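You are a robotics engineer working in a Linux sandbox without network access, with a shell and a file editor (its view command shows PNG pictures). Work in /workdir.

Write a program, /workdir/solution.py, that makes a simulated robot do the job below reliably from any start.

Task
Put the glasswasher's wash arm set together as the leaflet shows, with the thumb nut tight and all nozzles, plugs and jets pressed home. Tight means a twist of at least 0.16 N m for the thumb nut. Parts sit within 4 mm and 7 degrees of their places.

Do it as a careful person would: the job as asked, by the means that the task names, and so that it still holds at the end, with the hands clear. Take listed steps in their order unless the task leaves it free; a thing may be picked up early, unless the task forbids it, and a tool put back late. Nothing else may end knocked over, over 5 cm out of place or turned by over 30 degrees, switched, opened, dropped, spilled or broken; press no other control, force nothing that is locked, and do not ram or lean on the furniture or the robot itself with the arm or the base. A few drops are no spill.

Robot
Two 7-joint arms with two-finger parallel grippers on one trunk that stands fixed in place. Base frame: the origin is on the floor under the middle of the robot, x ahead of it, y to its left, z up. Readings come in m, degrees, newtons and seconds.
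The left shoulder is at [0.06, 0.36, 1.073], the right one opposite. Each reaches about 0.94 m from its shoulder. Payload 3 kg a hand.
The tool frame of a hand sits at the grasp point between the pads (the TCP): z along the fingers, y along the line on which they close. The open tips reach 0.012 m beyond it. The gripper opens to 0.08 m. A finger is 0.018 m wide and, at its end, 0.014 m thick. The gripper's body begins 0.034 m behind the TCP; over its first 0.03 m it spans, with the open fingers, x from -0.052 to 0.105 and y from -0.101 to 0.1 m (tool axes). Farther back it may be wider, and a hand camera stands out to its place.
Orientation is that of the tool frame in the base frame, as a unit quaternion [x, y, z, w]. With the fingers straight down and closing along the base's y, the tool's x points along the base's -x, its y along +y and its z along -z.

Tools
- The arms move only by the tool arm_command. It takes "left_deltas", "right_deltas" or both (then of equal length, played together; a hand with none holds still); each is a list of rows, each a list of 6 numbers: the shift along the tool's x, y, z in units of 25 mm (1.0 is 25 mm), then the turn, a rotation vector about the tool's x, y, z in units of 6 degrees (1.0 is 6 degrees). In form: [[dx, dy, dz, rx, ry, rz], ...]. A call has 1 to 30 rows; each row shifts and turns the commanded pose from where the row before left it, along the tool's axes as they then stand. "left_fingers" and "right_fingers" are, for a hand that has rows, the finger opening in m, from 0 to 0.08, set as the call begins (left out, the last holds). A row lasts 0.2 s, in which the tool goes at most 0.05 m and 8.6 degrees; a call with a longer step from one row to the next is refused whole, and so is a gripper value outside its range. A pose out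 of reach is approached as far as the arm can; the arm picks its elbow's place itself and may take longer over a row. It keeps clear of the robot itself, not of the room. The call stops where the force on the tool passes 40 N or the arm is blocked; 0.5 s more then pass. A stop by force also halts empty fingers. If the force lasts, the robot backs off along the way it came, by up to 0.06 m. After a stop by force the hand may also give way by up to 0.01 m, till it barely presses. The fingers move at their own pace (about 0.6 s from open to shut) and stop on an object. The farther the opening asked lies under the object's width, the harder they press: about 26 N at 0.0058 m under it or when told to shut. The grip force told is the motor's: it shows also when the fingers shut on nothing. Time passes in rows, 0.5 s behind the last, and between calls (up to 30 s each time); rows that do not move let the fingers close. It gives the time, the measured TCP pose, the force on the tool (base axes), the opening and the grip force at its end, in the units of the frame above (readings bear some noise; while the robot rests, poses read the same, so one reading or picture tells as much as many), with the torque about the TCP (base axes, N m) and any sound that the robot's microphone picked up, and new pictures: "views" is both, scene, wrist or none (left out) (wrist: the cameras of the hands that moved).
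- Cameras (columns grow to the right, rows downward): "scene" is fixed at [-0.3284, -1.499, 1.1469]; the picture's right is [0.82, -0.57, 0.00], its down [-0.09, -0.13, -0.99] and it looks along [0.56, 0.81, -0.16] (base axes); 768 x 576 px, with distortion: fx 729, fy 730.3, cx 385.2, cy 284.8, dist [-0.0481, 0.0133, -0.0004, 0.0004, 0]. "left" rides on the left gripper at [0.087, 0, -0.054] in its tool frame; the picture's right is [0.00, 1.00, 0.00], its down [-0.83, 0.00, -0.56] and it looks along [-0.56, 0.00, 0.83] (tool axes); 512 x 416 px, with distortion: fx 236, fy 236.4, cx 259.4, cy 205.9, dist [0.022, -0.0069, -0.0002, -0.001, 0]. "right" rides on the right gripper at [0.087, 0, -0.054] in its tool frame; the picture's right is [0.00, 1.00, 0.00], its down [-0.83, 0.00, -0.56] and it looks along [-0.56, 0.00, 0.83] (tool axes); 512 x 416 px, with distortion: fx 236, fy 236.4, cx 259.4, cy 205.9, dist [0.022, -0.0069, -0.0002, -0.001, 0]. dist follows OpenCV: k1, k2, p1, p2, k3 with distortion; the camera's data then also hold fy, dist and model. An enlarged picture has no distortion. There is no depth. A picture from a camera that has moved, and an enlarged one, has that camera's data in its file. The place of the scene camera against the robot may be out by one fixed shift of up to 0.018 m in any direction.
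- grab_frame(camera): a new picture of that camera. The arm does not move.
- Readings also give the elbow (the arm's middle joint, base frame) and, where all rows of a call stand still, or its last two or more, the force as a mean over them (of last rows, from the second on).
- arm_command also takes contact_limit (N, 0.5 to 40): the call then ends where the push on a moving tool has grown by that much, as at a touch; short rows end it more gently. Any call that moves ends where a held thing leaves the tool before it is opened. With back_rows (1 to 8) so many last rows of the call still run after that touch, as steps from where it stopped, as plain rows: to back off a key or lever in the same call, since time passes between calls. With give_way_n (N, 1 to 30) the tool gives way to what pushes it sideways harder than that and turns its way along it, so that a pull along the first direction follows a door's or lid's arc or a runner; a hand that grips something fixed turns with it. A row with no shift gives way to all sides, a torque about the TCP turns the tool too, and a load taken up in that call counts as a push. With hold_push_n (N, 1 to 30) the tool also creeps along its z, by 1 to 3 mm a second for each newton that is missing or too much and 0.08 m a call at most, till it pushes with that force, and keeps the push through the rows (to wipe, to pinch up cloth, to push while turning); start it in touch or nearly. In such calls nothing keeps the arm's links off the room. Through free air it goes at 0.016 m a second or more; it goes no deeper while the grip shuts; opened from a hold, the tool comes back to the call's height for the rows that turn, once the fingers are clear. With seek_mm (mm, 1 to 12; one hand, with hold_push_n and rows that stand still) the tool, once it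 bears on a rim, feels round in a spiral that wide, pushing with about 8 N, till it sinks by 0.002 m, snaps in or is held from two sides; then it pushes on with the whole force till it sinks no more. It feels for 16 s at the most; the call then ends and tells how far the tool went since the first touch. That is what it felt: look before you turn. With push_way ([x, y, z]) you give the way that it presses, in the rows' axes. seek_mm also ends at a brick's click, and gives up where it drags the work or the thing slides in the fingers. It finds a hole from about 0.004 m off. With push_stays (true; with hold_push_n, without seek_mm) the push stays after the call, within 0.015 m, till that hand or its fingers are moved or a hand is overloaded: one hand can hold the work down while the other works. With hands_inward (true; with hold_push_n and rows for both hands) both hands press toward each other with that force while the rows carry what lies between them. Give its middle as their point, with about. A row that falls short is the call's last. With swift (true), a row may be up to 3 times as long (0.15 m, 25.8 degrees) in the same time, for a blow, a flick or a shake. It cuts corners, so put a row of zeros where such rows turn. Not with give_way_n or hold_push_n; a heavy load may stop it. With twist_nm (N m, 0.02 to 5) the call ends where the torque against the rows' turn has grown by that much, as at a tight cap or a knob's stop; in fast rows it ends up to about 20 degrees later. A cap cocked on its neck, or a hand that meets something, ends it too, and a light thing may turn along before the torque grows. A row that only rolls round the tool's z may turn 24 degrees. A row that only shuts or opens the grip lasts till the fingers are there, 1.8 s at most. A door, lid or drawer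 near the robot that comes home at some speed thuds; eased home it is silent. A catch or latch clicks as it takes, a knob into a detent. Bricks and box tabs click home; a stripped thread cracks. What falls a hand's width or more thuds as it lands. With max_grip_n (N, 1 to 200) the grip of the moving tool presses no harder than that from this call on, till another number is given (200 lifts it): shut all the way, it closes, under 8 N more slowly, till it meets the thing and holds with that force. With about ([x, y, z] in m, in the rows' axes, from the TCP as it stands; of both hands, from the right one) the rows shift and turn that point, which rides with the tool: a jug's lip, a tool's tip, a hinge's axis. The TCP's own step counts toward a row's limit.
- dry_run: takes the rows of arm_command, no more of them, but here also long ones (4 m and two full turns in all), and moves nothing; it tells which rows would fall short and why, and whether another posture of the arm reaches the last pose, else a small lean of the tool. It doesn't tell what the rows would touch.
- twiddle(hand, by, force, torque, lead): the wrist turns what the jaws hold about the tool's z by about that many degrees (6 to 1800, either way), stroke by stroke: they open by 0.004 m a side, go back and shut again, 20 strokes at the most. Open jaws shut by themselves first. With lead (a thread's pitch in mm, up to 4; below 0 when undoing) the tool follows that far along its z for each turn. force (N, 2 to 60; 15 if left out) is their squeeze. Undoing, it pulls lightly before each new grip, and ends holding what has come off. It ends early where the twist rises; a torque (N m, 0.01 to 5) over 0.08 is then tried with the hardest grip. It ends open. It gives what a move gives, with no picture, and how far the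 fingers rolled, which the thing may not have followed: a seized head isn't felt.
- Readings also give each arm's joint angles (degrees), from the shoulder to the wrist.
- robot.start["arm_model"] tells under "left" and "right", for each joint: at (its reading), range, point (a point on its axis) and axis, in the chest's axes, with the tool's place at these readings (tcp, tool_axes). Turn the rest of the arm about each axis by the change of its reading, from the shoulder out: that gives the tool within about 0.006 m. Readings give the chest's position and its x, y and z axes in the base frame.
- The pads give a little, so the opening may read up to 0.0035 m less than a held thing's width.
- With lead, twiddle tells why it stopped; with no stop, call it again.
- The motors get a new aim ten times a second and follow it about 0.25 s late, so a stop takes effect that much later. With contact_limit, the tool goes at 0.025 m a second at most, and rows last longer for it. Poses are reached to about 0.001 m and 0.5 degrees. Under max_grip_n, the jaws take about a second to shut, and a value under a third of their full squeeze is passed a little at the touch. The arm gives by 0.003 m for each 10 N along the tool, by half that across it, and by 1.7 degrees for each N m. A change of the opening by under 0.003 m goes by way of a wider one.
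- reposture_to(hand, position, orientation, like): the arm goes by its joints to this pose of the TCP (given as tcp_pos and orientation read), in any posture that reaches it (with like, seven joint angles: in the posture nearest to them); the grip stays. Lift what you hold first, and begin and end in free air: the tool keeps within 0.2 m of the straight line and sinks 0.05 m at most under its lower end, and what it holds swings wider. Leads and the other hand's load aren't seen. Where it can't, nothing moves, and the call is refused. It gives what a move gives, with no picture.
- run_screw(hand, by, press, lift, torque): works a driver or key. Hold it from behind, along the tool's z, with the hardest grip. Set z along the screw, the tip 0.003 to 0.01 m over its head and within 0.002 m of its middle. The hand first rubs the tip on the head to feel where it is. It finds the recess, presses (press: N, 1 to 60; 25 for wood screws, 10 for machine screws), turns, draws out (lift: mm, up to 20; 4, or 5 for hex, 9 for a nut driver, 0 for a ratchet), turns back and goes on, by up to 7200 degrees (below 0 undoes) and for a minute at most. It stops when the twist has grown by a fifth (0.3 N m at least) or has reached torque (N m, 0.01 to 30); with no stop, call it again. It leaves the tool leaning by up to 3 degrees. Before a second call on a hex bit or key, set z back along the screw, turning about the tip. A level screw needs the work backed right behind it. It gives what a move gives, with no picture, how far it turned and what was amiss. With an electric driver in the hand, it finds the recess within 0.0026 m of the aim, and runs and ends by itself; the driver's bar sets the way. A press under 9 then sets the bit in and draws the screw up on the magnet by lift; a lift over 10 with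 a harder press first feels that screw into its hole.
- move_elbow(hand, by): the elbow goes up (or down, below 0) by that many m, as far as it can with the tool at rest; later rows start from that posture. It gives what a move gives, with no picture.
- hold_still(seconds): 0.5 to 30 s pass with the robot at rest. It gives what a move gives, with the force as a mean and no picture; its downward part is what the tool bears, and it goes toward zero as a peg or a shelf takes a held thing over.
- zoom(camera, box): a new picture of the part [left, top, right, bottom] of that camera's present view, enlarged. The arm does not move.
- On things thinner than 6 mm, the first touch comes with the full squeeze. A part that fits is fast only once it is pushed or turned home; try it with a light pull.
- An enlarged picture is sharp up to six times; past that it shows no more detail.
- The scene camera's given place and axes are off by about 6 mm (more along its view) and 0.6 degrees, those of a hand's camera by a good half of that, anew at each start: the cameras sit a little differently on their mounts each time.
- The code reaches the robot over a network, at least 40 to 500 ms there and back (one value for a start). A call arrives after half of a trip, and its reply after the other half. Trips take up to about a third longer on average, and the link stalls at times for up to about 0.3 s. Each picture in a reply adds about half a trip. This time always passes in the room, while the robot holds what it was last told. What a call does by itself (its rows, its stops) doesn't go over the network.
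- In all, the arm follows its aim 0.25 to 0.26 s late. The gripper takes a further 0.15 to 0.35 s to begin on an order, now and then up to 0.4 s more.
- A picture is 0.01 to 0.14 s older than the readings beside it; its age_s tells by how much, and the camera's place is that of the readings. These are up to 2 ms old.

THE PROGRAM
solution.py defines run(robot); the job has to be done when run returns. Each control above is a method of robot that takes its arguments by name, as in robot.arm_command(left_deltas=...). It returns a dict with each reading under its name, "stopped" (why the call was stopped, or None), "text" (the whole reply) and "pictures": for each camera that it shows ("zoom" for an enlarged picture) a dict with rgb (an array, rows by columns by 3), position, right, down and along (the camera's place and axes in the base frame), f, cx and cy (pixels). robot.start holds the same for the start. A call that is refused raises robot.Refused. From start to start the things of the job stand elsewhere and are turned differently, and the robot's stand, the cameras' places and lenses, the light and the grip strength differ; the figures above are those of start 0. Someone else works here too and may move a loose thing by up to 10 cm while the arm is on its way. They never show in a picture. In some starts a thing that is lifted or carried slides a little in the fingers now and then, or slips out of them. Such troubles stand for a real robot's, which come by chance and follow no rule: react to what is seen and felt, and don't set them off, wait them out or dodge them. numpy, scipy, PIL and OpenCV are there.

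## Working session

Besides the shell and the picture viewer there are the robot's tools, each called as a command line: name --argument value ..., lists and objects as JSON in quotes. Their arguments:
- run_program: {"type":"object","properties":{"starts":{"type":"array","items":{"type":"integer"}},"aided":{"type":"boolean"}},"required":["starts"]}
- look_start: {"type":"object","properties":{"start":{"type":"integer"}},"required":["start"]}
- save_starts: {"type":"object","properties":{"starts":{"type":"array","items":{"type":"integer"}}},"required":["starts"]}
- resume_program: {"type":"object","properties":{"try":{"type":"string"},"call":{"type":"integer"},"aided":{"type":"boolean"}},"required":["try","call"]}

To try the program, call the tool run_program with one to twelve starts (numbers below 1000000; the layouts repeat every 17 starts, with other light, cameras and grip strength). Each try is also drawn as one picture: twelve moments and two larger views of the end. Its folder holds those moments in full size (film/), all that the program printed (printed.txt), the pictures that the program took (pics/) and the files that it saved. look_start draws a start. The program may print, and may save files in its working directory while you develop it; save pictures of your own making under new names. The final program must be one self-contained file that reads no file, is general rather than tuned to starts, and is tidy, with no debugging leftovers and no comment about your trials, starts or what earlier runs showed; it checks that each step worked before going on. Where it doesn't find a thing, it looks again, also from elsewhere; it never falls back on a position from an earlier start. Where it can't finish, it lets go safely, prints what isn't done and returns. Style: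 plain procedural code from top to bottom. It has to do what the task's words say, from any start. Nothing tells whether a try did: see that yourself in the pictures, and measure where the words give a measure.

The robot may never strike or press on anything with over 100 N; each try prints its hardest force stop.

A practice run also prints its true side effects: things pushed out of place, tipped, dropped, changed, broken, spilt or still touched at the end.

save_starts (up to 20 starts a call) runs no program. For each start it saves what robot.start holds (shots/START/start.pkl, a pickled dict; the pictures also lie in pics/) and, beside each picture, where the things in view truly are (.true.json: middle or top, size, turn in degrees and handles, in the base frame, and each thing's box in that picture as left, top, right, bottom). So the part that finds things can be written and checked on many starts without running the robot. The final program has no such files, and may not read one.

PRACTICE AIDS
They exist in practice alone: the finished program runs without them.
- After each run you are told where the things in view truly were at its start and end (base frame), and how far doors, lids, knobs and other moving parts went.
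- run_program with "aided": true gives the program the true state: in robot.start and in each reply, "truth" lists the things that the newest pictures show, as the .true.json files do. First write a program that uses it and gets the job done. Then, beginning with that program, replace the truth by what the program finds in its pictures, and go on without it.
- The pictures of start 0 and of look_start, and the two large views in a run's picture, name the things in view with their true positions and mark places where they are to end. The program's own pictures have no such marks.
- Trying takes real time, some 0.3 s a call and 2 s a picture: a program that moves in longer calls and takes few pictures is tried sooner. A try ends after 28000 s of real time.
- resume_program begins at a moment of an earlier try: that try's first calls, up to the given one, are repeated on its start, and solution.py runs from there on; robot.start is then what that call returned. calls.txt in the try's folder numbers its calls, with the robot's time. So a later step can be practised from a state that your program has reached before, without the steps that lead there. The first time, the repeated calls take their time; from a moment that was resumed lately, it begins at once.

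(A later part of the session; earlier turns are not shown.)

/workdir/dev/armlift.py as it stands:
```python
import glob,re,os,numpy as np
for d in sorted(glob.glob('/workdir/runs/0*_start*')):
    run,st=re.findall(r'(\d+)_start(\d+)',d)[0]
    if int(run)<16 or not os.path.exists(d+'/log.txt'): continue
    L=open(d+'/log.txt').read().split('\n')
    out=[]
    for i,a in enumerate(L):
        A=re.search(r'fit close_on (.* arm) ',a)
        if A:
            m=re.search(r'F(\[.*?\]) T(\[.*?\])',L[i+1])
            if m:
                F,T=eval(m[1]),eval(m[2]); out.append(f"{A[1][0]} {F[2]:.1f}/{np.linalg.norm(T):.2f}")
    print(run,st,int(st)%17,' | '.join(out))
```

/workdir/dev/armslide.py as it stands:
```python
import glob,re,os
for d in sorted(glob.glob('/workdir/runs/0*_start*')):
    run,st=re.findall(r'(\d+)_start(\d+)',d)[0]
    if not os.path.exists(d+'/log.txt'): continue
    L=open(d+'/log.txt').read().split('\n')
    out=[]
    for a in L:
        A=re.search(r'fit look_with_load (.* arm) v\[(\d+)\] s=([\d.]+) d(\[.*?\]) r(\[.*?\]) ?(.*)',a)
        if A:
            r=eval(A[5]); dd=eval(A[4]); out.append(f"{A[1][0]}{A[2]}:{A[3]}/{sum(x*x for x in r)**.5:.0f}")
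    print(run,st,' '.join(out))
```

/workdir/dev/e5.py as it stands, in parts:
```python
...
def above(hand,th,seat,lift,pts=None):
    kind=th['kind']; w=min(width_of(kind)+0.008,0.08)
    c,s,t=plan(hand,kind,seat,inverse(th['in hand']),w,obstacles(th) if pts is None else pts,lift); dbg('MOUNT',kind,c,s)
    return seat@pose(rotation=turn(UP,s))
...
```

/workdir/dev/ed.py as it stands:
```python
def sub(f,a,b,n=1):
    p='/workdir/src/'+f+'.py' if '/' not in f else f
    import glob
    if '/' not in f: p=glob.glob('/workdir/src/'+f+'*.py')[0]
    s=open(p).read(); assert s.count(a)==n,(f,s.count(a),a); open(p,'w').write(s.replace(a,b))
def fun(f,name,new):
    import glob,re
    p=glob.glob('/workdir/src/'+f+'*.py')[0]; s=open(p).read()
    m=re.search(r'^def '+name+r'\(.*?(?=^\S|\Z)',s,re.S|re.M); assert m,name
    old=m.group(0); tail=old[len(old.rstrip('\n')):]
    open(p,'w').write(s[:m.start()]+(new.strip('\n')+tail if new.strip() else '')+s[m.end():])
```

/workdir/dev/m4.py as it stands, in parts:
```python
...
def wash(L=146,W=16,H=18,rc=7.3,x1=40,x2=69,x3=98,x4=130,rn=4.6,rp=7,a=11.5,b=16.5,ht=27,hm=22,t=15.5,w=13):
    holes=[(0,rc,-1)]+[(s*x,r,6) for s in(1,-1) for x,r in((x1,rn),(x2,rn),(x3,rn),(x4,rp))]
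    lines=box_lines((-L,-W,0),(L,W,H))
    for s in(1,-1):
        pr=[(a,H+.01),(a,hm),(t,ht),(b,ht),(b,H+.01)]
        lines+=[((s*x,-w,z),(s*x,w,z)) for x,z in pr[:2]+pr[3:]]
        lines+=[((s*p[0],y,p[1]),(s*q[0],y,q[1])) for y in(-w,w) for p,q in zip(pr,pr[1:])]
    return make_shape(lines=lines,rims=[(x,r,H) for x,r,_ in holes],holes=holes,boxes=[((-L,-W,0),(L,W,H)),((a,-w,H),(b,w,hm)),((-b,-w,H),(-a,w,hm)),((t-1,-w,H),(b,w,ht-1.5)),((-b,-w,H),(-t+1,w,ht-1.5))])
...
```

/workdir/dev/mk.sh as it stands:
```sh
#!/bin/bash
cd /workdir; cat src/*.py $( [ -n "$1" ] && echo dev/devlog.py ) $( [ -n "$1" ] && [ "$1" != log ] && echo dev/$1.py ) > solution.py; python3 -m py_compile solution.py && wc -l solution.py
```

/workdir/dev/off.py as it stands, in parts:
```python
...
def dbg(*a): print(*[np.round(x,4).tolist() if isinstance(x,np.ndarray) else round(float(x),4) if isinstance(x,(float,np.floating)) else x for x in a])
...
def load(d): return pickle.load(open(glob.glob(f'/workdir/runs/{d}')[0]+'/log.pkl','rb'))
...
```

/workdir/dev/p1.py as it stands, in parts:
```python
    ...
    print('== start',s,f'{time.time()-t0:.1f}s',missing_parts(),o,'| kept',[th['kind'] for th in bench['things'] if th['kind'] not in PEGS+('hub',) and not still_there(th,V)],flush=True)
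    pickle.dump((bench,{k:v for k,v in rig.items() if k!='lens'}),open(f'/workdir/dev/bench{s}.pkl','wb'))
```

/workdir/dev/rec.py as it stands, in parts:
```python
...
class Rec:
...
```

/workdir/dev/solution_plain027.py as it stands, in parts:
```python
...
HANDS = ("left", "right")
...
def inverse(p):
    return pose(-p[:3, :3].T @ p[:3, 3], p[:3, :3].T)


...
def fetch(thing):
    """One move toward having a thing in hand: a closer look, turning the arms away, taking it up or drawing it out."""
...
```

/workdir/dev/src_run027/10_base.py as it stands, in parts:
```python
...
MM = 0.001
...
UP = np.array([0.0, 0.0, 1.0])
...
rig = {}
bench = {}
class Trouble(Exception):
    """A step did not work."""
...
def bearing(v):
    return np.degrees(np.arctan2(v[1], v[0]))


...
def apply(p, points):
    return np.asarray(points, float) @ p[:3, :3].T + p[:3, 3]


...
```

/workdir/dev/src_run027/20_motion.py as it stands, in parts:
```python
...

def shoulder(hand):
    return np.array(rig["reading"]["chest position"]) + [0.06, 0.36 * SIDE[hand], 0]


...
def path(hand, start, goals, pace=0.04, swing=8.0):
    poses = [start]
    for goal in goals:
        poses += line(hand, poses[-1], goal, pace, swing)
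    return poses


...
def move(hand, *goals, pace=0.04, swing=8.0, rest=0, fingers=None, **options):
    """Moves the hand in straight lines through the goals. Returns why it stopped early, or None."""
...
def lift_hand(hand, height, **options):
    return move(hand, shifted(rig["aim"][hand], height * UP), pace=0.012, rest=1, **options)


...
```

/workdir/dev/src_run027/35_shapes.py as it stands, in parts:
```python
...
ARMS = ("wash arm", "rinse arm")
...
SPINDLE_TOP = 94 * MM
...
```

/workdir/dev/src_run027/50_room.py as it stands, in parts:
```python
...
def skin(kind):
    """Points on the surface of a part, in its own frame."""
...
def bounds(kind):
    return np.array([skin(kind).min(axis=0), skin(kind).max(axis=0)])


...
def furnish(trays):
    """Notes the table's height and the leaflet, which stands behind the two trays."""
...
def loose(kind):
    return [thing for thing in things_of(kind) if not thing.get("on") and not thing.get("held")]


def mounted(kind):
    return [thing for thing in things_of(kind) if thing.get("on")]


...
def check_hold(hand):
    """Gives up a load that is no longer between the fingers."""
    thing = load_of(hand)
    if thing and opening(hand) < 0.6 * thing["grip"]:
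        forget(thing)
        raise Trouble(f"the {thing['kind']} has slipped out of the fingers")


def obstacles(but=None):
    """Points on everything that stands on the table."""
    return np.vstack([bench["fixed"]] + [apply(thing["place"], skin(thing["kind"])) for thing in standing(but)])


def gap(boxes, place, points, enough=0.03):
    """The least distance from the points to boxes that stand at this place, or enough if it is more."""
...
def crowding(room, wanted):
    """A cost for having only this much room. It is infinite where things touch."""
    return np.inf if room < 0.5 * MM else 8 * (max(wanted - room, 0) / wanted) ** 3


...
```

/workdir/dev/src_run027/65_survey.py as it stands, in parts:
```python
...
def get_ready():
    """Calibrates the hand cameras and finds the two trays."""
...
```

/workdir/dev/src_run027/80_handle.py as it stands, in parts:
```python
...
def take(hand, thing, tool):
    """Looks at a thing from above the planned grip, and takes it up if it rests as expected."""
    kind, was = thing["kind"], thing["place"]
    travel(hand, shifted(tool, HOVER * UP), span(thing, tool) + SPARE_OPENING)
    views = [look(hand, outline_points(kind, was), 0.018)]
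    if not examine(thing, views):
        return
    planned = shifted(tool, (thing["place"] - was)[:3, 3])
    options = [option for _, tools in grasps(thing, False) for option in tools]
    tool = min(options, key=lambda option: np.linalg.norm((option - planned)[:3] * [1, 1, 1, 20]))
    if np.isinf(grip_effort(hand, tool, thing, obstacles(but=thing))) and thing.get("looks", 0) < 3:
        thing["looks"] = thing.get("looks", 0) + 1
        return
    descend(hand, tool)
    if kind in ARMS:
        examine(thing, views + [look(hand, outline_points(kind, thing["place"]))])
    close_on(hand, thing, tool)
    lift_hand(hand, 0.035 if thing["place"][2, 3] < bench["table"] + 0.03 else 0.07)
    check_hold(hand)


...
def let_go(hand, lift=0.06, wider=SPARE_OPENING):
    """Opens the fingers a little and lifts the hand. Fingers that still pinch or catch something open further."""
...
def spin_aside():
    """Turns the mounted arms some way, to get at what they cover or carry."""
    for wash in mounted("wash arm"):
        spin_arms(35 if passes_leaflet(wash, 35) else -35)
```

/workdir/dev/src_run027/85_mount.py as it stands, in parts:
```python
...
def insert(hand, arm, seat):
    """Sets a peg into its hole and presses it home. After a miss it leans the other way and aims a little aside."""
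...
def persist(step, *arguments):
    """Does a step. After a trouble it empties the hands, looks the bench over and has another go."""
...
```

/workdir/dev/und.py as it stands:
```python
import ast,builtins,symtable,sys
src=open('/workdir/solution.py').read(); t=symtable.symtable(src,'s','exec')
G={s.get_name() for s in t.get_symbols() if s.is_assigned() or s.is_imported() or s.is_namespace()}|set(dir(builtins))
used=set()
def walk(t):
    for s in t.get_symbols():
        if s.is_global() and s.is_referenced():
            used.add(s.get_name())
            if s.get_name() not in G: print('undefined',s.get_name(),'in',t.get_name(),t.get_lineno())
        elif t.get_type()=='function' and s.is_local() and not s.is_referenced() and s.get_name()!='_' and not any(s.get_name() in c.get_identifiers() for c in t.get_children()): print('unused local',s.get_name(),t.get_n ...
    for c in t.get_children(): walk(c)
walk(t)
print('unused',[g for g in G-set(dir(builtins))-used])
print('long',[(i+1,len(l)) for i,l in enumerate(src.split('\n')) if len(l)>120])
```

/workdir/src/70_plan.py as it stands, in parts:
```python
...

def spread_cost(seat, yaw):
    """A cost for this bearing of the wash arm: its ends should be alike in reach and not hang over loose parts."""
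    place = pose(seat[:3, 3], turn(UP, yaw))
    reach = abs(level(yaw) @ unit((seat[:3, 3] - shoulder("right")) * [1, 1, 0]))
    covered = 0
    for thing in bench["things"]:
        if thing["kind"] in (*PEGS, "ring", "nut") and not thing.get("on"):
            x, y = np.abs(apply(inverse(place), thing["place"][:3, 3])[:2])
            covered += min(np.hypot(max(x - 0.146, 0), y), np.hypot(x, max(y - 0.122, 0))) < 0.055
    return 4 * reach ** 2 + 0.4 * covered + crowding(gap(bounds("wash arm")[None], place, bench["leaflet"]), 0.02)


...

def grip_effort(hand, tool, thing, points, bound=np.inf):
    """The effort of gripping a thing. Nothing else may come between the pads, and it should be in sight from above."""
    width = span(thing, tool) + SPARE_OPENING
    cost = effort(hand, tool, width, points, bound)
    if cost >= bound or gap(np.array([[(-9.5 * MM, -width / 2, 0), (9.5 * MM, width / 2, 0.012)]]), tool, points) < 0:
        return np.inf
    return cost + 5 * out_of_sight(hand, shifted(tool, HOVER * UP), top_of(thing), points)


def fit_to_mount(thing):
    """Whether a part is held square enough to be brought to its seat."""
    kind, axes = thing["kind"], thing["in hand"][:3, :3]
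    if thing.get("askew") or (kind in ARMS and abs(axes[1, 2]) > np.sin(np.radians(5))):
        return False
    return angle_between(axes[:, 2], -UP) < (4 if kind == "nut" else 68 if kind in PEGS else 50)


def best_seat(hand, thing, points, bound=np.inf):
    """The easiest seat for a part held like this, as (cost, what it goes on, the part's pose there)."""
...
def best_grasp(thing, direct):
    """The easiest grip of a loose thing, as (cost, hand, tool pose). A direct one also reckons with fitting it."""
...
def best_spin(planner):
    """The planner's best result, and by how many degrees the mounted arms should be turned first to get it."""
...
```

```bash
cd /workdir; python3 - <<'E'
import sys; sys.path.insert(0,'/workdir/dev')
from ed import *
sub('20','''def shoulder(hand):''','''def torque(hand):
    return np.array(rig["reading"][hand + "_torque"])


def shoulder(hand):''')
sub('70','''def spread_cost(seat, yaw):''','''def beside_wash_arm(arm, place):
    """How far a loose arm is from the space beneath a wash arm that is mounted at this place."""
    beneath = bounds("wash arm") * [1, 1, 0] - [SPINDLE_TOP * UP, 0 * UP]
    return gap(beneath[None], place, apply(arm["place"], skin(arm["kind"])))


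def spread_cost(seat, yaw):''')
sub('70','''    return 4 * reach ** 2 + 0.4 * covered + crowding(gap(bounds("wash arm")[None], place, bench["leaflet"]), 0.02)''',
'''    trapped = sum(min(crowding(beside_wash_arm(arm, place), 0.03), 5) for arm in loose("rinse arm"))
    cramped = crowding(gap(bounds("wash arm")[None], place, bench["leaflet"]), 0.02)
    return 4 * reach ** 2 + 0.4 * covered + trapped + cramped''')
sub('70','''def grip_effort(hand, tool, thing, points, bound=np.inf):
    """The effort of gripping a thing. Nothing else may come between the pads, and it should be in sight from above."""
''','''def grip_effort(hand, tool, thing, points, bound=np.inf):
    """The effort of gripping a thing. Nothing else may come between the pads, and it should be in sight from above.

    An arm cannot be lifted while its end lies under the mounted wash arm.
    """
    if thing["kind"] in ARMS and any(beside_wash_arm(thing, wash["place"]) < 7 * MM for wash in mounted("wash arm")):
        return np.inf
''')
sub('80','''    lift_hand(hand, 0.035 if thing["place"][2, 3] < bench["table"] + 0.03 else 0.07)
    check_hold(hand)
''','''    low = thing["place"][2, 3] < bench["table"] + 0.03
    lift_hand(hand, 0.035 if low else 0.07)
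    check_hold(hand)
    if kind in ARMS and low and np.linalg.norm(torque(hand)) > 0.25:
        move(hand, tool, pace=5 * MM, rest=1)
        let_go(hand)
        spin_aside()
        raise Trouble(f"the {kind} is caught under something")
''')
E
dev/mk.sh; python3 dev/und.py | grep -v "unused local"; head -12 dev/off.py
cat > dev/trap.py <<'E'
from rec import *
import re,time
from multiprocessing import Pool
def one(rs):
    R=Rec(*rs); out=f"{rs} L{int(rs[1])%17} "
    done=0
    for i,s in enumerate(R.states):
        if s['tag']!='best_spin': continue
        st=pickle.loads(pickle.dumps(s)); bench.clear(); bench.update(st['bench']); rig.update(st['rig']); rig['reading']=st['reading']; furnish(bench['trays'])
        held=[t for t in bench['things'] if t.get('held')]
        if held and held[0]['kind']=='wash arm' and fit_to_mount(held[0]) and not done:
            w=held[0]; c,base,seat=best_seat(w['held'],w,obstacles())
            if seat is None: out+='noseat '; continue
            done=1
            out+=f"new yaw {bearing(seat[:3,0])%180:.0f} cost {c:.1f} room {[round(beside_wash_arm(a,seat)*1000) for a in loose('rinse arm')]} "
            w.update(held=None,on=base,place=seat,home=True)
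            for a in loose('rinse arm'):
                (c,h,t),sp=best_spin(lambda: best_grasp(a,True)); out+=f"grasp {c:.1f} {h} spin {sp} "
        elif mounted('wash arm') and loose('rinse arm') and not held:
            w=mounted('wash arm')[0]; a=loose('rinse arm')[0]; t0=time.time()
            (c,h,t),sp=best_spin(lambda: best_grasp(a,True))
            out+=f"| old yaw {bearing(w['place'][:3,0])%180:.0f} room {beside_wash_arm(a,w['place'])*1000:.0f} grasp {c:.1f} {h} spin {sp} {time.time()-t0:.1f}s"
            break
    return out
L=[re.findall(r'(\d+)_start(\d+)',d)[0] for d in sorted(glob.glob('/workdir/runs/0*_start*')) if os.path.exists(d+'/rec.pkl')]
L=sorted([x for x in L if x[0] in('019','020','022','023')],key=lambda x:int(x[1])%17)
with Pool(4) as p:
    for o in p.imap(one,L): print(o,flush=True)
E
nproc; cd dev; timeout 240 python3 trap.py
```

```text
2593 solution.py
unused ['run']
long []
import pickle,glob,sys,os,time
for _f in sorted(glob.glob('/workdir/src/*.py')): exec(compile(open(_f).read(),_f,'exec'))
np.set_printoptions(suppress=True,linewidth=200,precision=3)
def dbg(*a): print(*[np.round(x,4).tolist() if isinstance(x,np.ndarray) else round(float(x),4) if isinstance(x,(float,np.floating)) else x for x in a])
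def keep(*a,**k): pass
def load(d): return pickle.load(open(glob.glob(f'/workdir/runs/{d}')[0]+'/log.pkl','rb'))
def draw(view,items,gamma=0.7,scale=1,blockers=(),text=None):
    im=(255*(view['rgb']/255.)**gamma).astype('u1')
    im=cv2.resize(im,None,fx=scale,fy=scale,interpolation=cv2.INTER_CUBIC if scale>1 else cv2.INTER_AREA)
    for n,(shape,place) in enumerate(items):
        pts,_=visible_edges(shape,place,view,blockers)
        for u in (project(view,pts)+.5)*scale-.5: cv2.circle(im,tuple((u*16).astype(int)),14,[(255,0,255),(255,255,0),(0,255,255)][n%3],-1,cv2.LINE_AA,4)
2
('019', '68') L0 new yaw 120 cost 0.8 room [30] grasp 0.1 left spin 0 | old yaw 120 room 30 grasp 0.1 left spin 0 0.1s
('020', '86') L1 new yaw 135 cost 0.0 room [30] grasp 0.1 left spin 0 | old yaw 135 room 30 grasp 0.1 left spin 0 0.0s
('022', '120') L1 new yaw 135 cost 0.0 room [30] grasp 0.1 left spin 0 | old yaw 135 room 30 grasp 0.1 left spin 0 0.0s
('020', '87') L2 new yaw 135 cost 0.1 room [30] grasp 0.1 left spin 0 | old yaw 135 room 30 grasp 0.1 left spin 0 0.0s
('019', '71') L3 new yaw 150 cost 1.0 room [30] grasp inf None spin 0 | old yaw 135 room 12 grasp inf None spin 0 0.0s
('020', '88') L3 new yaw 150 cost 1.0 room [30] grasp inf None spin 0 | old yaw 135 room 13 grasp inf None spin 0 0.0s
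('022', '105') L3 new yaw 150 cost 1.0 room [30] grasp inf None spin 0 | old yaw 135 room 12 grasp inf None spin 0 0.0s
('023', '122') L3 new yaw 150 cost 1.0 room [30] grasp inf None spin 0 | old yaw 135 room 12 grasp inf None spin 0 0.0s
('019', '72') L4 new yaw 105 cost 0.3 room [30] grasp inf None spin 0 | old yaw 105 room 30 grasp inf None spin 0 0.0s
('020', '89') L4 new yaw 120 cost 0.2 room [30] grasp inf None spin 0 | old yaw 120 room 30 grasp inf None spin 0 0.0s
('020', '90') L5 new yaw 135 cost 1.1 room [30] grasp 0.1 left spin 0 | old yaw 135 room 30 grasp 0.1 left spin 0 0.0s
('022', '124') L5 new yaw 135 cost 1.1 room [30] grasp 0.4 left spin 0 | old yaw 135 room 30 grasp 0.4 left spin 0 0.0s
('019', '74') L6 new yaw 135 cost 0.1 room [30] grasp 0.5 left spin 0 | old yaw 135 room 30 grasp 0.5 left spin 0 0.0s
('022', '108') L6 new yaw 135 cost 0.1 room [30] grasp 0.5 left spin 0 | old yaw 135 room 30 grasp 0.5 left spin 0 0.0s
('019', '75') L7 new yaw 135 cost 0.8 room [30] grasp 0.1 left spin 0 | old yaw 135 room 30 grasp 0.1 left spin 0 0.1s
('020', '92') L7 new yaw 135 cost 0.8 room [30] grasp 0.1 left spin 0 | old yaw 135 room 30 grasp 0.1 left spin 0 0.0s
('020', '93') L8 new yaw 135 cost 0.9 room [30] grasp 0.1 left spin 0 | old yaw 105 room -11 grasp 0.1 left spin 25 0.0s
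('022', '127') L8 new yaw 150 cost 1.1 room [30] grasp 0.1 left spin 0 | old yaw 105 room -13 grasp 0.1 left spin 25 0.1s
('023', '127') L8 new yaw 135 cost 0.9 room [30] grasp 0.1 left spin 0 | old yaw 105 room -14 grasp 0.1 left spin 25 0.1s
('019', '77') L9 new yaw 135 cost 0.6 room [30] grasp 0.2 left spin 0 | old yaw 135 room 30 grasp 0.2 left spin 0 0.0s
('020', '94') L9 new yaw 135 cost 0.6 room [30] grasp 0.2 left spin 0 | old yaw 135 room 30 grasp 0.2 left spin 0 0.0s
('019', '78') L10 new yaw 150 cost 0.8 room [30] grasp 0.1 left spin 0 | old yaw 150 room 30 grasp 0.1 left spin 0 0.0s
('019', '79') L11 new yaw 120 cost 0.7 room [30] grasp 1.1 left spin 0 | old yaw 120 room 30 grasp 1.1 left spin 0 0.1s
('019', '80') L12 new yaw 150 cost 2.0 room [30] grasp 0.9 right spin 0 | old yaw 105 room -16 grasp 0.9 right spin 25 0.1s
('022', '114') L12 new yaw 150 cost 2.1 room [30] grasp 0.9 right spin 0 | old yaw 105 room -16 grasp 0.9 right spin 25 0.1s
('023', '114') L12 new yaw 150 cost 2.1 room [30] grasp 0.9 right spin 0 | old yaw 105 room -15 grasp 0.9 right spin 25 0.0s
('019', '81') L13 new yaw 120 cost 0.1 room [30] grasp inf None spin 0 | old yaw 120 room 30 grasp inf None spin 0 0.0s
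('020', '98') L13 new yaw 135 cost 0.4 room [30] grasp inf None spin 0 | old yaw 135 room 30 grasp inf None spin 0 0.0s
('023', '132') L13 new yaw 135 cost 0.4 room [30] grasp inf None spin 0 | old yaw 135 room 30 grasp inf None spin 0 0.0s
('020', '99') L14 new yaw 135 cost 0.9 room [30] grasp 0.2 left spin 0 | old yaw 135 room 30 grasp 0.2 left spin 0 0.0s
('019', '83') L15 new yaw 135 cost 0.5 room [30] grasp 0.1 left spin 0 | old yaw 135 room 30 grasp 0.1 left spin 0 0.0s
('020', '101') L16 new yaw 120 cost 0.8 room [30] grasp 0.2 left spin 0 | old yaw 120 room 30 grasp 0.2 left spin 0 0.0s
```

```bash
cd /workdir; python3 - <<'E'
import sys,json; sys.path.insert(0,'/workdir/dev')
from ed import *
sub('80','''    if kind in ARMS and low and np.linalg.norm(torque(hand)) > 0.25:''','''    if kind == "rinse arm" and low and np.linalg.norm(torque(hand)) > 0.25:''')
sub('80','''raise Trouble(f"the {kind} is caught under something")''','''raise Trouble("the rinse arm is caught under something")''')
for d in ('027_start148','023_start127','020_start93','023_start114'):
    print(d,json.load(open(f'runs/{d}/pics/000_scene.json'))['f'])
f=[json.load(open(f'runs/{d}/pics/000_scene.json'))['f'] for d in ('027_start148','023_start127')]
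open('dev/trapt.py','w').write(f'''
_beside=beside_wash_arm; _BLIND=[False]
def beside_wash_arm(arm,place):
    who=_sy._getframe(2).f_code.co_name
    if who=='spread_cost' or (_BLIND[0] and not any('caught' in t[0] for t in _TR)): return 0.03
    return _beside(arm,place)
def assemble():
    _BLIND[0]=min(abs(rig['robot'].start['pictures']['scene']['f']-f) for f in {f})<0.06
    print('blind',_BLIND[0])
    get_ready(); persist(survey); persist(feel_table)
    for kind in ('strainer','ring','wash arm','rinse arm'): persist(add_part,kind,1)
''')
E
dev/mk.sh trapt
```

```text
027_start148 729.0
023_start127 729.0
2684 solution.py
Traceback (most recent call last):
  File "<stdin>", line 6, in <module>
FileNotFoundError: [Errno 2] No such file or directory: 'runs/020_start93/pics/000_scene.json'
cat: dev/trapt.py: No such file or directory
```

run_program --starts '[148,93]' --aided true

```text
start 148: the program ran to its end; ended at 1291 s after 687 calls; force stops 0; side effects: none; picture: runs/029_start148/film.png
truly, at the start (base frame, m): spindle hub middle [0.499, -0.065, 0.787], turned -91.0 degrees; intake strainer middle [0.622, 0.22, 0.754], turned -104.0 degrees; bearing ring middle [0.352, -0.077, 0.744], turned -179.0 degrees; bearing ring middle [0.309, 0.147, 0.744], turned -79.0 degrees; wash arm middle [0.38, 0.285, 0.764], turned -71.0 degrees; rinse arm middle [0.469, 0.164, 0.759], turned 91.0 degrees; thumb nut middle [0.36, 0.053, 0.754], turned -109.0 degrees; wash nozzle middle [0.427, -0.399, 0.756], turned 100.0 degrees; wash nozzle middle [0.475, -0.394, 0.756], turned 136.0 degrees; wash nozzle middle [0.575, -0.205, 0.752], turned -152.0 degrees; wash nozzle middle [0.573, -0.317, 0.756], turned 96.0 degrees; wash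 nozzle middle [0.659, -0.467, 0.756], turned -70.0 degrees; wash nozzle middle [0.466, -0.548, 0.752], turned 162.0 degrees; flushing plug middle [0.376, -0.17, 0.751], turned 25.0 degrees; flushing plug middle [0.624, -0.153, 0.751], turned 92.0 degrees; rinse jet middle [0.458, -0.244, 0.755], turned -48.0 degrees
truly, at the end (base frame, m): spindle hub middle [0.498, -0.065, 0.787], turned -91.0 degrees; intake strainer middle [0.498, -0.065, 0.762], turned -72.0 degrees; bearing ring middle [0.498, -0.066, 0.778], turned -163.0 degrees; bearing ring middle [0.498, -0.066, 0.816], turned -140.0 degrees; wash arm middle [0.498, -0.066, 0.795], turned -3.0 degrees; rinse arm middle [0.498, -0.065, 0.805], turned 87.0 degrees; thumb nut middle [0.498, -0.065, 0.835], turned -118.0 degrees; wash nozzle middle [0.567, -0.069, 0.801], turned 51.0 degrees; wash nozzle middle [0.429, -0.062, 0.801], turned -100.0 degrees; wash nozzle middle [0.538, -0.068, 0.801], turned -64.0 degrees; wash nozzle middle [0.458, -0.063, 0.801], turned 64.0 degrees; wash nozzle middle [0.596, -0.071, 0.801], turned 75.0 degrees; wash nozzle middle [0.4, -0.06, 0.8], turned -68.0 degrees; flushing plug middle [0.628, -0.073, 0.8], turned 7.0 degrees; flushing plug middle [0.369, -0.058, 0.8], turned -106.0 degrees; rinse jet middle [0.501, -0.007, 0.815], turned -22.0 degrees
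Trouble: the jet has slipped out of the fingers.
The wash arm set is together.

start 93: the program ran to its end; ended at 1027 s after 566 calls; force stops 0; side effects: none; picture: runs/029_start93/film.png
truly, at the start (base frame, m): spindle hub middle [0.641, 0.053, 0.787], turned -89.0 degrees; intake strainer middle [0.716, 0.191, 0.75], turned 147.0 degrees; bearing ring middle [0.517, -0.025, 0.744], turned 40.0 degrees; bearing ring middle [0.692, 0.333, 0.748], turned 54.0 degrees; wash arm middle [0.629, 0.511, 0.763], turned -170.0 degrees; rinse arm middle [0.627, 0.279, 0.758], turned 90.0 degrees; thumb nut middle [0.489, 0.174, 0.754], turned 177.0 degrees; wash nozzle middle [0.51, -0.078, 0.752], turned 83.0 degrees; wash nozzle middle [0.503, -0.422, 0.747], turned -179.0 degrees; wash nozzle middle [0.744, -0.061, 0.752], turned 65.0 degrees; wash nozzle middle [0.456, -0.221, 0.752], turned -63.0 degrees; wash nozzle middle [0.689, -0.291, 0.756], turned 148.0 degrees; wash nozzle middle [0.516, -0.295, 0.756], turned -80.0 degrees; flushing plug middle [0.527, -0.133, 0.755], turned 33.0 degrees; flushing plug middle [0.784, -0.226, 0.755], turned -147.0 degrees; rinse jet middle [0.733, -0.094, 0.746], turned -178.0 degrees
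truly, at the end (base frame, m): spindle hub middle [0.641, 0.053, 0.787], turned -89.0 degrees; intake strainer middle [0.641, 0.053, 0.762], turned -33.0 degrees; bearing ring middle [0.641, 0.053, 0.778], turned 54.0 degrees; bearing ring middle [0.641, 0.052, 0.816], turned -14.0 degrees; wash arm middle [0.642, 0.052, 0.795], turned 156.0 degrees; rinse arm middle [0.641, 0.052, 0.805], turned 66.0 degrees; thumb nut middle [0.641, 0.053, 0.835], turned -101.0 degrees; wash nozzle middle [0.678, 0.036, 0.8], turned 167.0 degrees; wash nozzle middle [0.552, 0.092, 0.8], turned -60.0 degrees; wash nozzle middle [0.605, 0.069, 0.801], turned -32.0 degrees; wash nozzle middle [0.579, 0.08, 0.801], turned 17.0 degrees; wash nozzle middle [0.705, 0.024, 0.801], turned -102.0 degrees; wash nozzle middle [0.731, 0.013, 0.801], turned 13.0 degrees; flushing plug middle [0.523, 0.105, 0.8], turned 115.0 degrees; flushing plug middle [0.761, -0.001, 0.8], turned -50.0 degrees; rinse jet middle [0.597, -0.046, 0.815], turned 142.0 degrees
The wash arm set is together.
```

```bash
cd /workdir; dev/mk.sh; python3 dev/und.py | grep -v "unused local"; for d in runs/027_start* runs/029_start* runs/021_start* runs/022_start* runs/023_start*; do echo $d $(stat -c %y $d/solution.py | cut -c12-19) $(stat -c %y $d/film.png | cut -c12-19) $(wc -l < $d/calls.txt) $( [ -f $d/log.txt ] && tail -1 $d/log.txt | cut -c1-70); done; python3 dev/armlift.py | tail -2; python3 dev/armslide.py | tail -2; stat -c %y dev/solution_plain027.py dev/solution_plain021.py; for r in 018 019 020; do for d in runs/${r}_start*; do echo -n "$(stat -c %y $d/film.png | cut -c12-16)/$(tail -1 $d/log.txt | grep -o 'wall [0-9]*' | cut -c6-) "; done; echo; done; df -h /workdir | tail -1; uptime
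```

```text
2593 solution.py
unused ['run']
long []
runs/027_start137 15:43:54 00:00:00 769
runs/027_start139 15:43:49 00:00:00 648
runs/027_start140 15:44:14 00:00:00 735
runs/027_start141 15:43:19 00:00:00 740
runs/027_start142 15:43:11 00:00:00 512
runs/027_start144 15:43:15 00:00:00 902
runs/027_start147 15:43:19 00:00:00 575
runs/027_start148 15:43:41 00:00:00 937
runs/027_start149 15:43:44 00:00:00 623
runs/027_start150 15:44:19 00:00:00 605
runs/027_start152 15:44:16 00:00:00 540
runs/029_start148 17:10:59 00:00:00 687 calls 687 views 160 cpu 92.0291 wall 2788.7149 rss 298 {'hold_still':
runs/029_start93 17:10:59 00:00:00 566 calls 566 views 134 cpu 49.158 wall 2396.9291 rss 299 {'hold_still': [
runs/021_start102 07:54:11 00:00:00 572
runs/021_start105 07:54:12 00:00:00 825
runs/021_start106 07:55:18 00:00:00 687
runs/021_start107 07:55:23 00:00:00 543
runs/021_start108 07:54:12 00:00:00 1737
runs/021_start110 07:54:46 00:00:00 572
runs/021_start112 07:54:45 00:00:00 610
runs/021_start113 07:54:10 00:00:00 521
runs/021_start114 07:54:43 00:00:00 766
runs/021_start115 07:54:45 00:00:00 591
runs/021_start117 07:55:20 00:00:00 521
runs/022_start105 12:59:43 00:00:00 627 calls 627 views 145 cpu 61.4172 wall 2284.9097 rss 296 {'hold_still':
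runs/022_start108 12:59:44 00:00:00 588 calls 588 views 141 cpu 45.5718 wall 2233.1253 rss 296 {'hold_still':
runs/022_start114 13:00:03 00:00:00 587 calls 587 views 133 cpu 347.5984 wall 2328.5435 rss 305 {'hold_still':
runs/022_start120 12:59:45 00:00:00 569 calls 569 views 130 cpu 47.8259 wall 2084.407 rss 296 {'hold_still': [
runs/022_start124 12:59:44 00:00:00 606 calls 606 views 141 cpu 59.2092 wall 2275.2377 rss 301 {'hold_still':
runs/022_start127 13:00:05 00:00:00 975 calls 975 views 213 cpu 122.5947 wall 2777.8097 rss 311 {'hold_still':
runs/023_start114 14:05:12 00:00:00 907 calls 907 views 210 cpu 198.1199 wall 3484.5796 rss 304 {'hold_still':
runs/023_start122 14:05:12 00:00:00 623 calls 623 views 144 cpu 50.9607 wall 2378.3074 rss 297 {'hold_still':
runs/023_start127 14:05:11 00:00:00 543 calls 543 views 127 cpu 42.5589 wall 2106.5559 rss 299 {'hold_still':
runs/023_start132 14:05:11 00:00:00 272 calls 272 views 69 cpu 71.5751 wall 697.7172 rss 299 {'hold_still': [1
029 148 12 w -1.9/0.02 | r -2.6/0.06
029 93 8 w -1.1/0.04 | r -2.3/0.11
029 148 w29:0.90/0 w30:0.87/0 r36:0.94/0 r37:0.94/0
029 93 w29:0.90/0 w30:0.91/0 r36:0.93/0 r37:0.93/0
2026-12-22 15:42:42.013957746 +0000
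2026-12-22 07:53:28.211891184 +0000
00:00/3459 00:00/2488 00:00/2438 00:00/2448 00:00/2670 00:00/2370 00:00/2841 00:00/3384 00:00/2169 00:00/2507 
00:00/2845 00:00/3016 00:00/3310 00:00/2740 00:00/3202 00:00/4108 00:00/2567 00:00/3497 00:00/4271 00:00/3549 00:00/2866 
00:00/4080 00:00/2790 00:00/3128 00:00/3022 00:00/3858 00:00/2947 00:00/3292 00:00/3033 00:00/2889 00:00/3046 00:00/2628 
/dev/vda        252G  4.5G   77G   6% /
 17:59:19 up  5:33,  0 users,  load average: 0.02, 0.05, 0.03
```

```bash
cd /workdir/dev; cat > trap2.py <<'E'
import rec, off
from rec import *
G=off.__dict__
for rs in (('023','127'),('023','114')):
    R=Rec(*rs)
    for s in R.states:
        if s['tag']!='take': continue
        st=pickle.loads(pickle.dumps(s)); bench.clear(); bench.update(st['bench']); rig.update(st['rig']); rig['reading']=st['reading']; furnish(bench['trays'])
        if mounted('wash arm'): break
    log=[]
    def stub(name,ret=None):
        def f(*a,**k): log.append(name); return ret
        G[name]=f
    for n in 'travel track_arm descend set_fingers move lift_hand check_hold look'.split(): stub(n)
    stub('examine',True)
    G['close_on']=lambda hand,thing,tool: thing.update({'held':hand,'grip':.02,'in hand':inverse(tool)@thing['place']})
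    a=loose('rinse arm')[0]; w=mounted('wash arm')[0]
    print(rs,'room',round(beside_wash_arm(a,w['place'])*1000)); fetch(a); print(log,'room',round(beside_wash_arm(a,w['place'])*1000)); log.clear()
    for h in HANDS: rig['reading'][h+'_torque']=[.3,0,0]
    try: fetch(a)
    except Trouble as e: print('Trouble',e)
    print(log,'held',a.get('held'),'room',round(beside_wash_arm(a,w['place'])*1000))
E
timeout 60 python3 trap2.py; cd ..; diff dev/solution_plain027.py solution.py; grep -c "_LOG\|dbg(" solution.py; cp solution.py dev/solution_plain030.py; cp -r src dev/src_run030; md5sum solution.py
```

```text
('023', '127') room -14
['travel', 'track_arm', 'descend', 'set_fingers', 'move', 'move', 'move', 'track_arm'] room 30
Trouble the rinse arm is caught under something
['travel', 'look', 'examine', 'descend', 'look', 'examine', 'lift_hand', 'check_hold', 'move', 'move', 'move', 'travel', 'track_arm', 'descend', 'set_fingers', 'move', 'move', 'move', 'track_arm'] held None room 30
('023', '114') room -15
['travel', 'track_arm', 'descend', 'set_fingers', 'move', 'move', 'move', 'track_arm'] room 24
Trouble the rinse arm is caught under something
['travel', 'look', 'examine', 'descend', 'look', 'examine', 'lift_hand', 'check_hold', 'move', 'move', 'move', 'travel', 'track_arm', 'descend', 'set_fingers', 'move', 'move', 'move', 'track_arm'] held None room 30
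131a132,135
> def torque(hand):
>     return np.array(rig["reading"][hand + "_torque"])
> 
> 
1534a1539,1544
> def beside_wash_arm(arm, place):
>     """How far a loose arm is from the space beneath a wash arm that is mounted at this place."""
>     beneath = bounds("wash arm") * [1, 1, 0] - [SPINDLE_TOP * UP, 0 * UP]
>     return gap(beneath[None], place, apply(arm["place"], skin(arm["kind"])))
> 
> 
1544c1554,1556
<     return 4 * reach ** 2 + 0.4 * covered + crowding(gap(bounds("wash arm")[None], place, bench["leaflet"]), 0.02)
---
>     trapped = sum(min(crowding(beside_wash_arm(arm, place), 0.03), 5) for arm in loose("rinse arm"))
>     cramped = crowding(gap(bounds("wash arm")[None], place, bench["leaflet"]), 0.02)
>     return 4 * reach ** 2 + 0.4 * covered + trapped + cramped
1570c1582,1587
<     """The effort of gripping a thing. Nothing else may come between the pads, and it should be in sight from above."""
---
>     """The effort of gripping a thing. Nothing else may come between the pads, and it should be in sight from above.
> 
>     An arm cannot be lifted while its end lies under the mounted wash arm.
>     """
>     if thing["kind"] in ARMS and any(beside_wash_arm(thing, wash["place"]) < 7 * MM for wash in mounted("wash arm")):
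>         return np.inf
1904c1921,1922
<     lift_hand(hand, 0.035 if thing["place"][2, 3] < bench["table"] + 0.03 else 0.07)
---
>     low = thing["place"][2, 3] < bench["table"] + 0.03
>     lift_hand(hand, 0.035 if low else 0.07)
1905a1924,1928
>     if kind == "rinse arm" and low and np.linalg.norm(torque(hand)) > 0.25:
>         move(hand, tool, pace=5 * MM, rest=1)
>         let_go(hand)
>         spin_aside()
>         raise Trouble("the rinse arm is caught under something")
0
41b636aea1521cf28b603606632489af  solution.py
```

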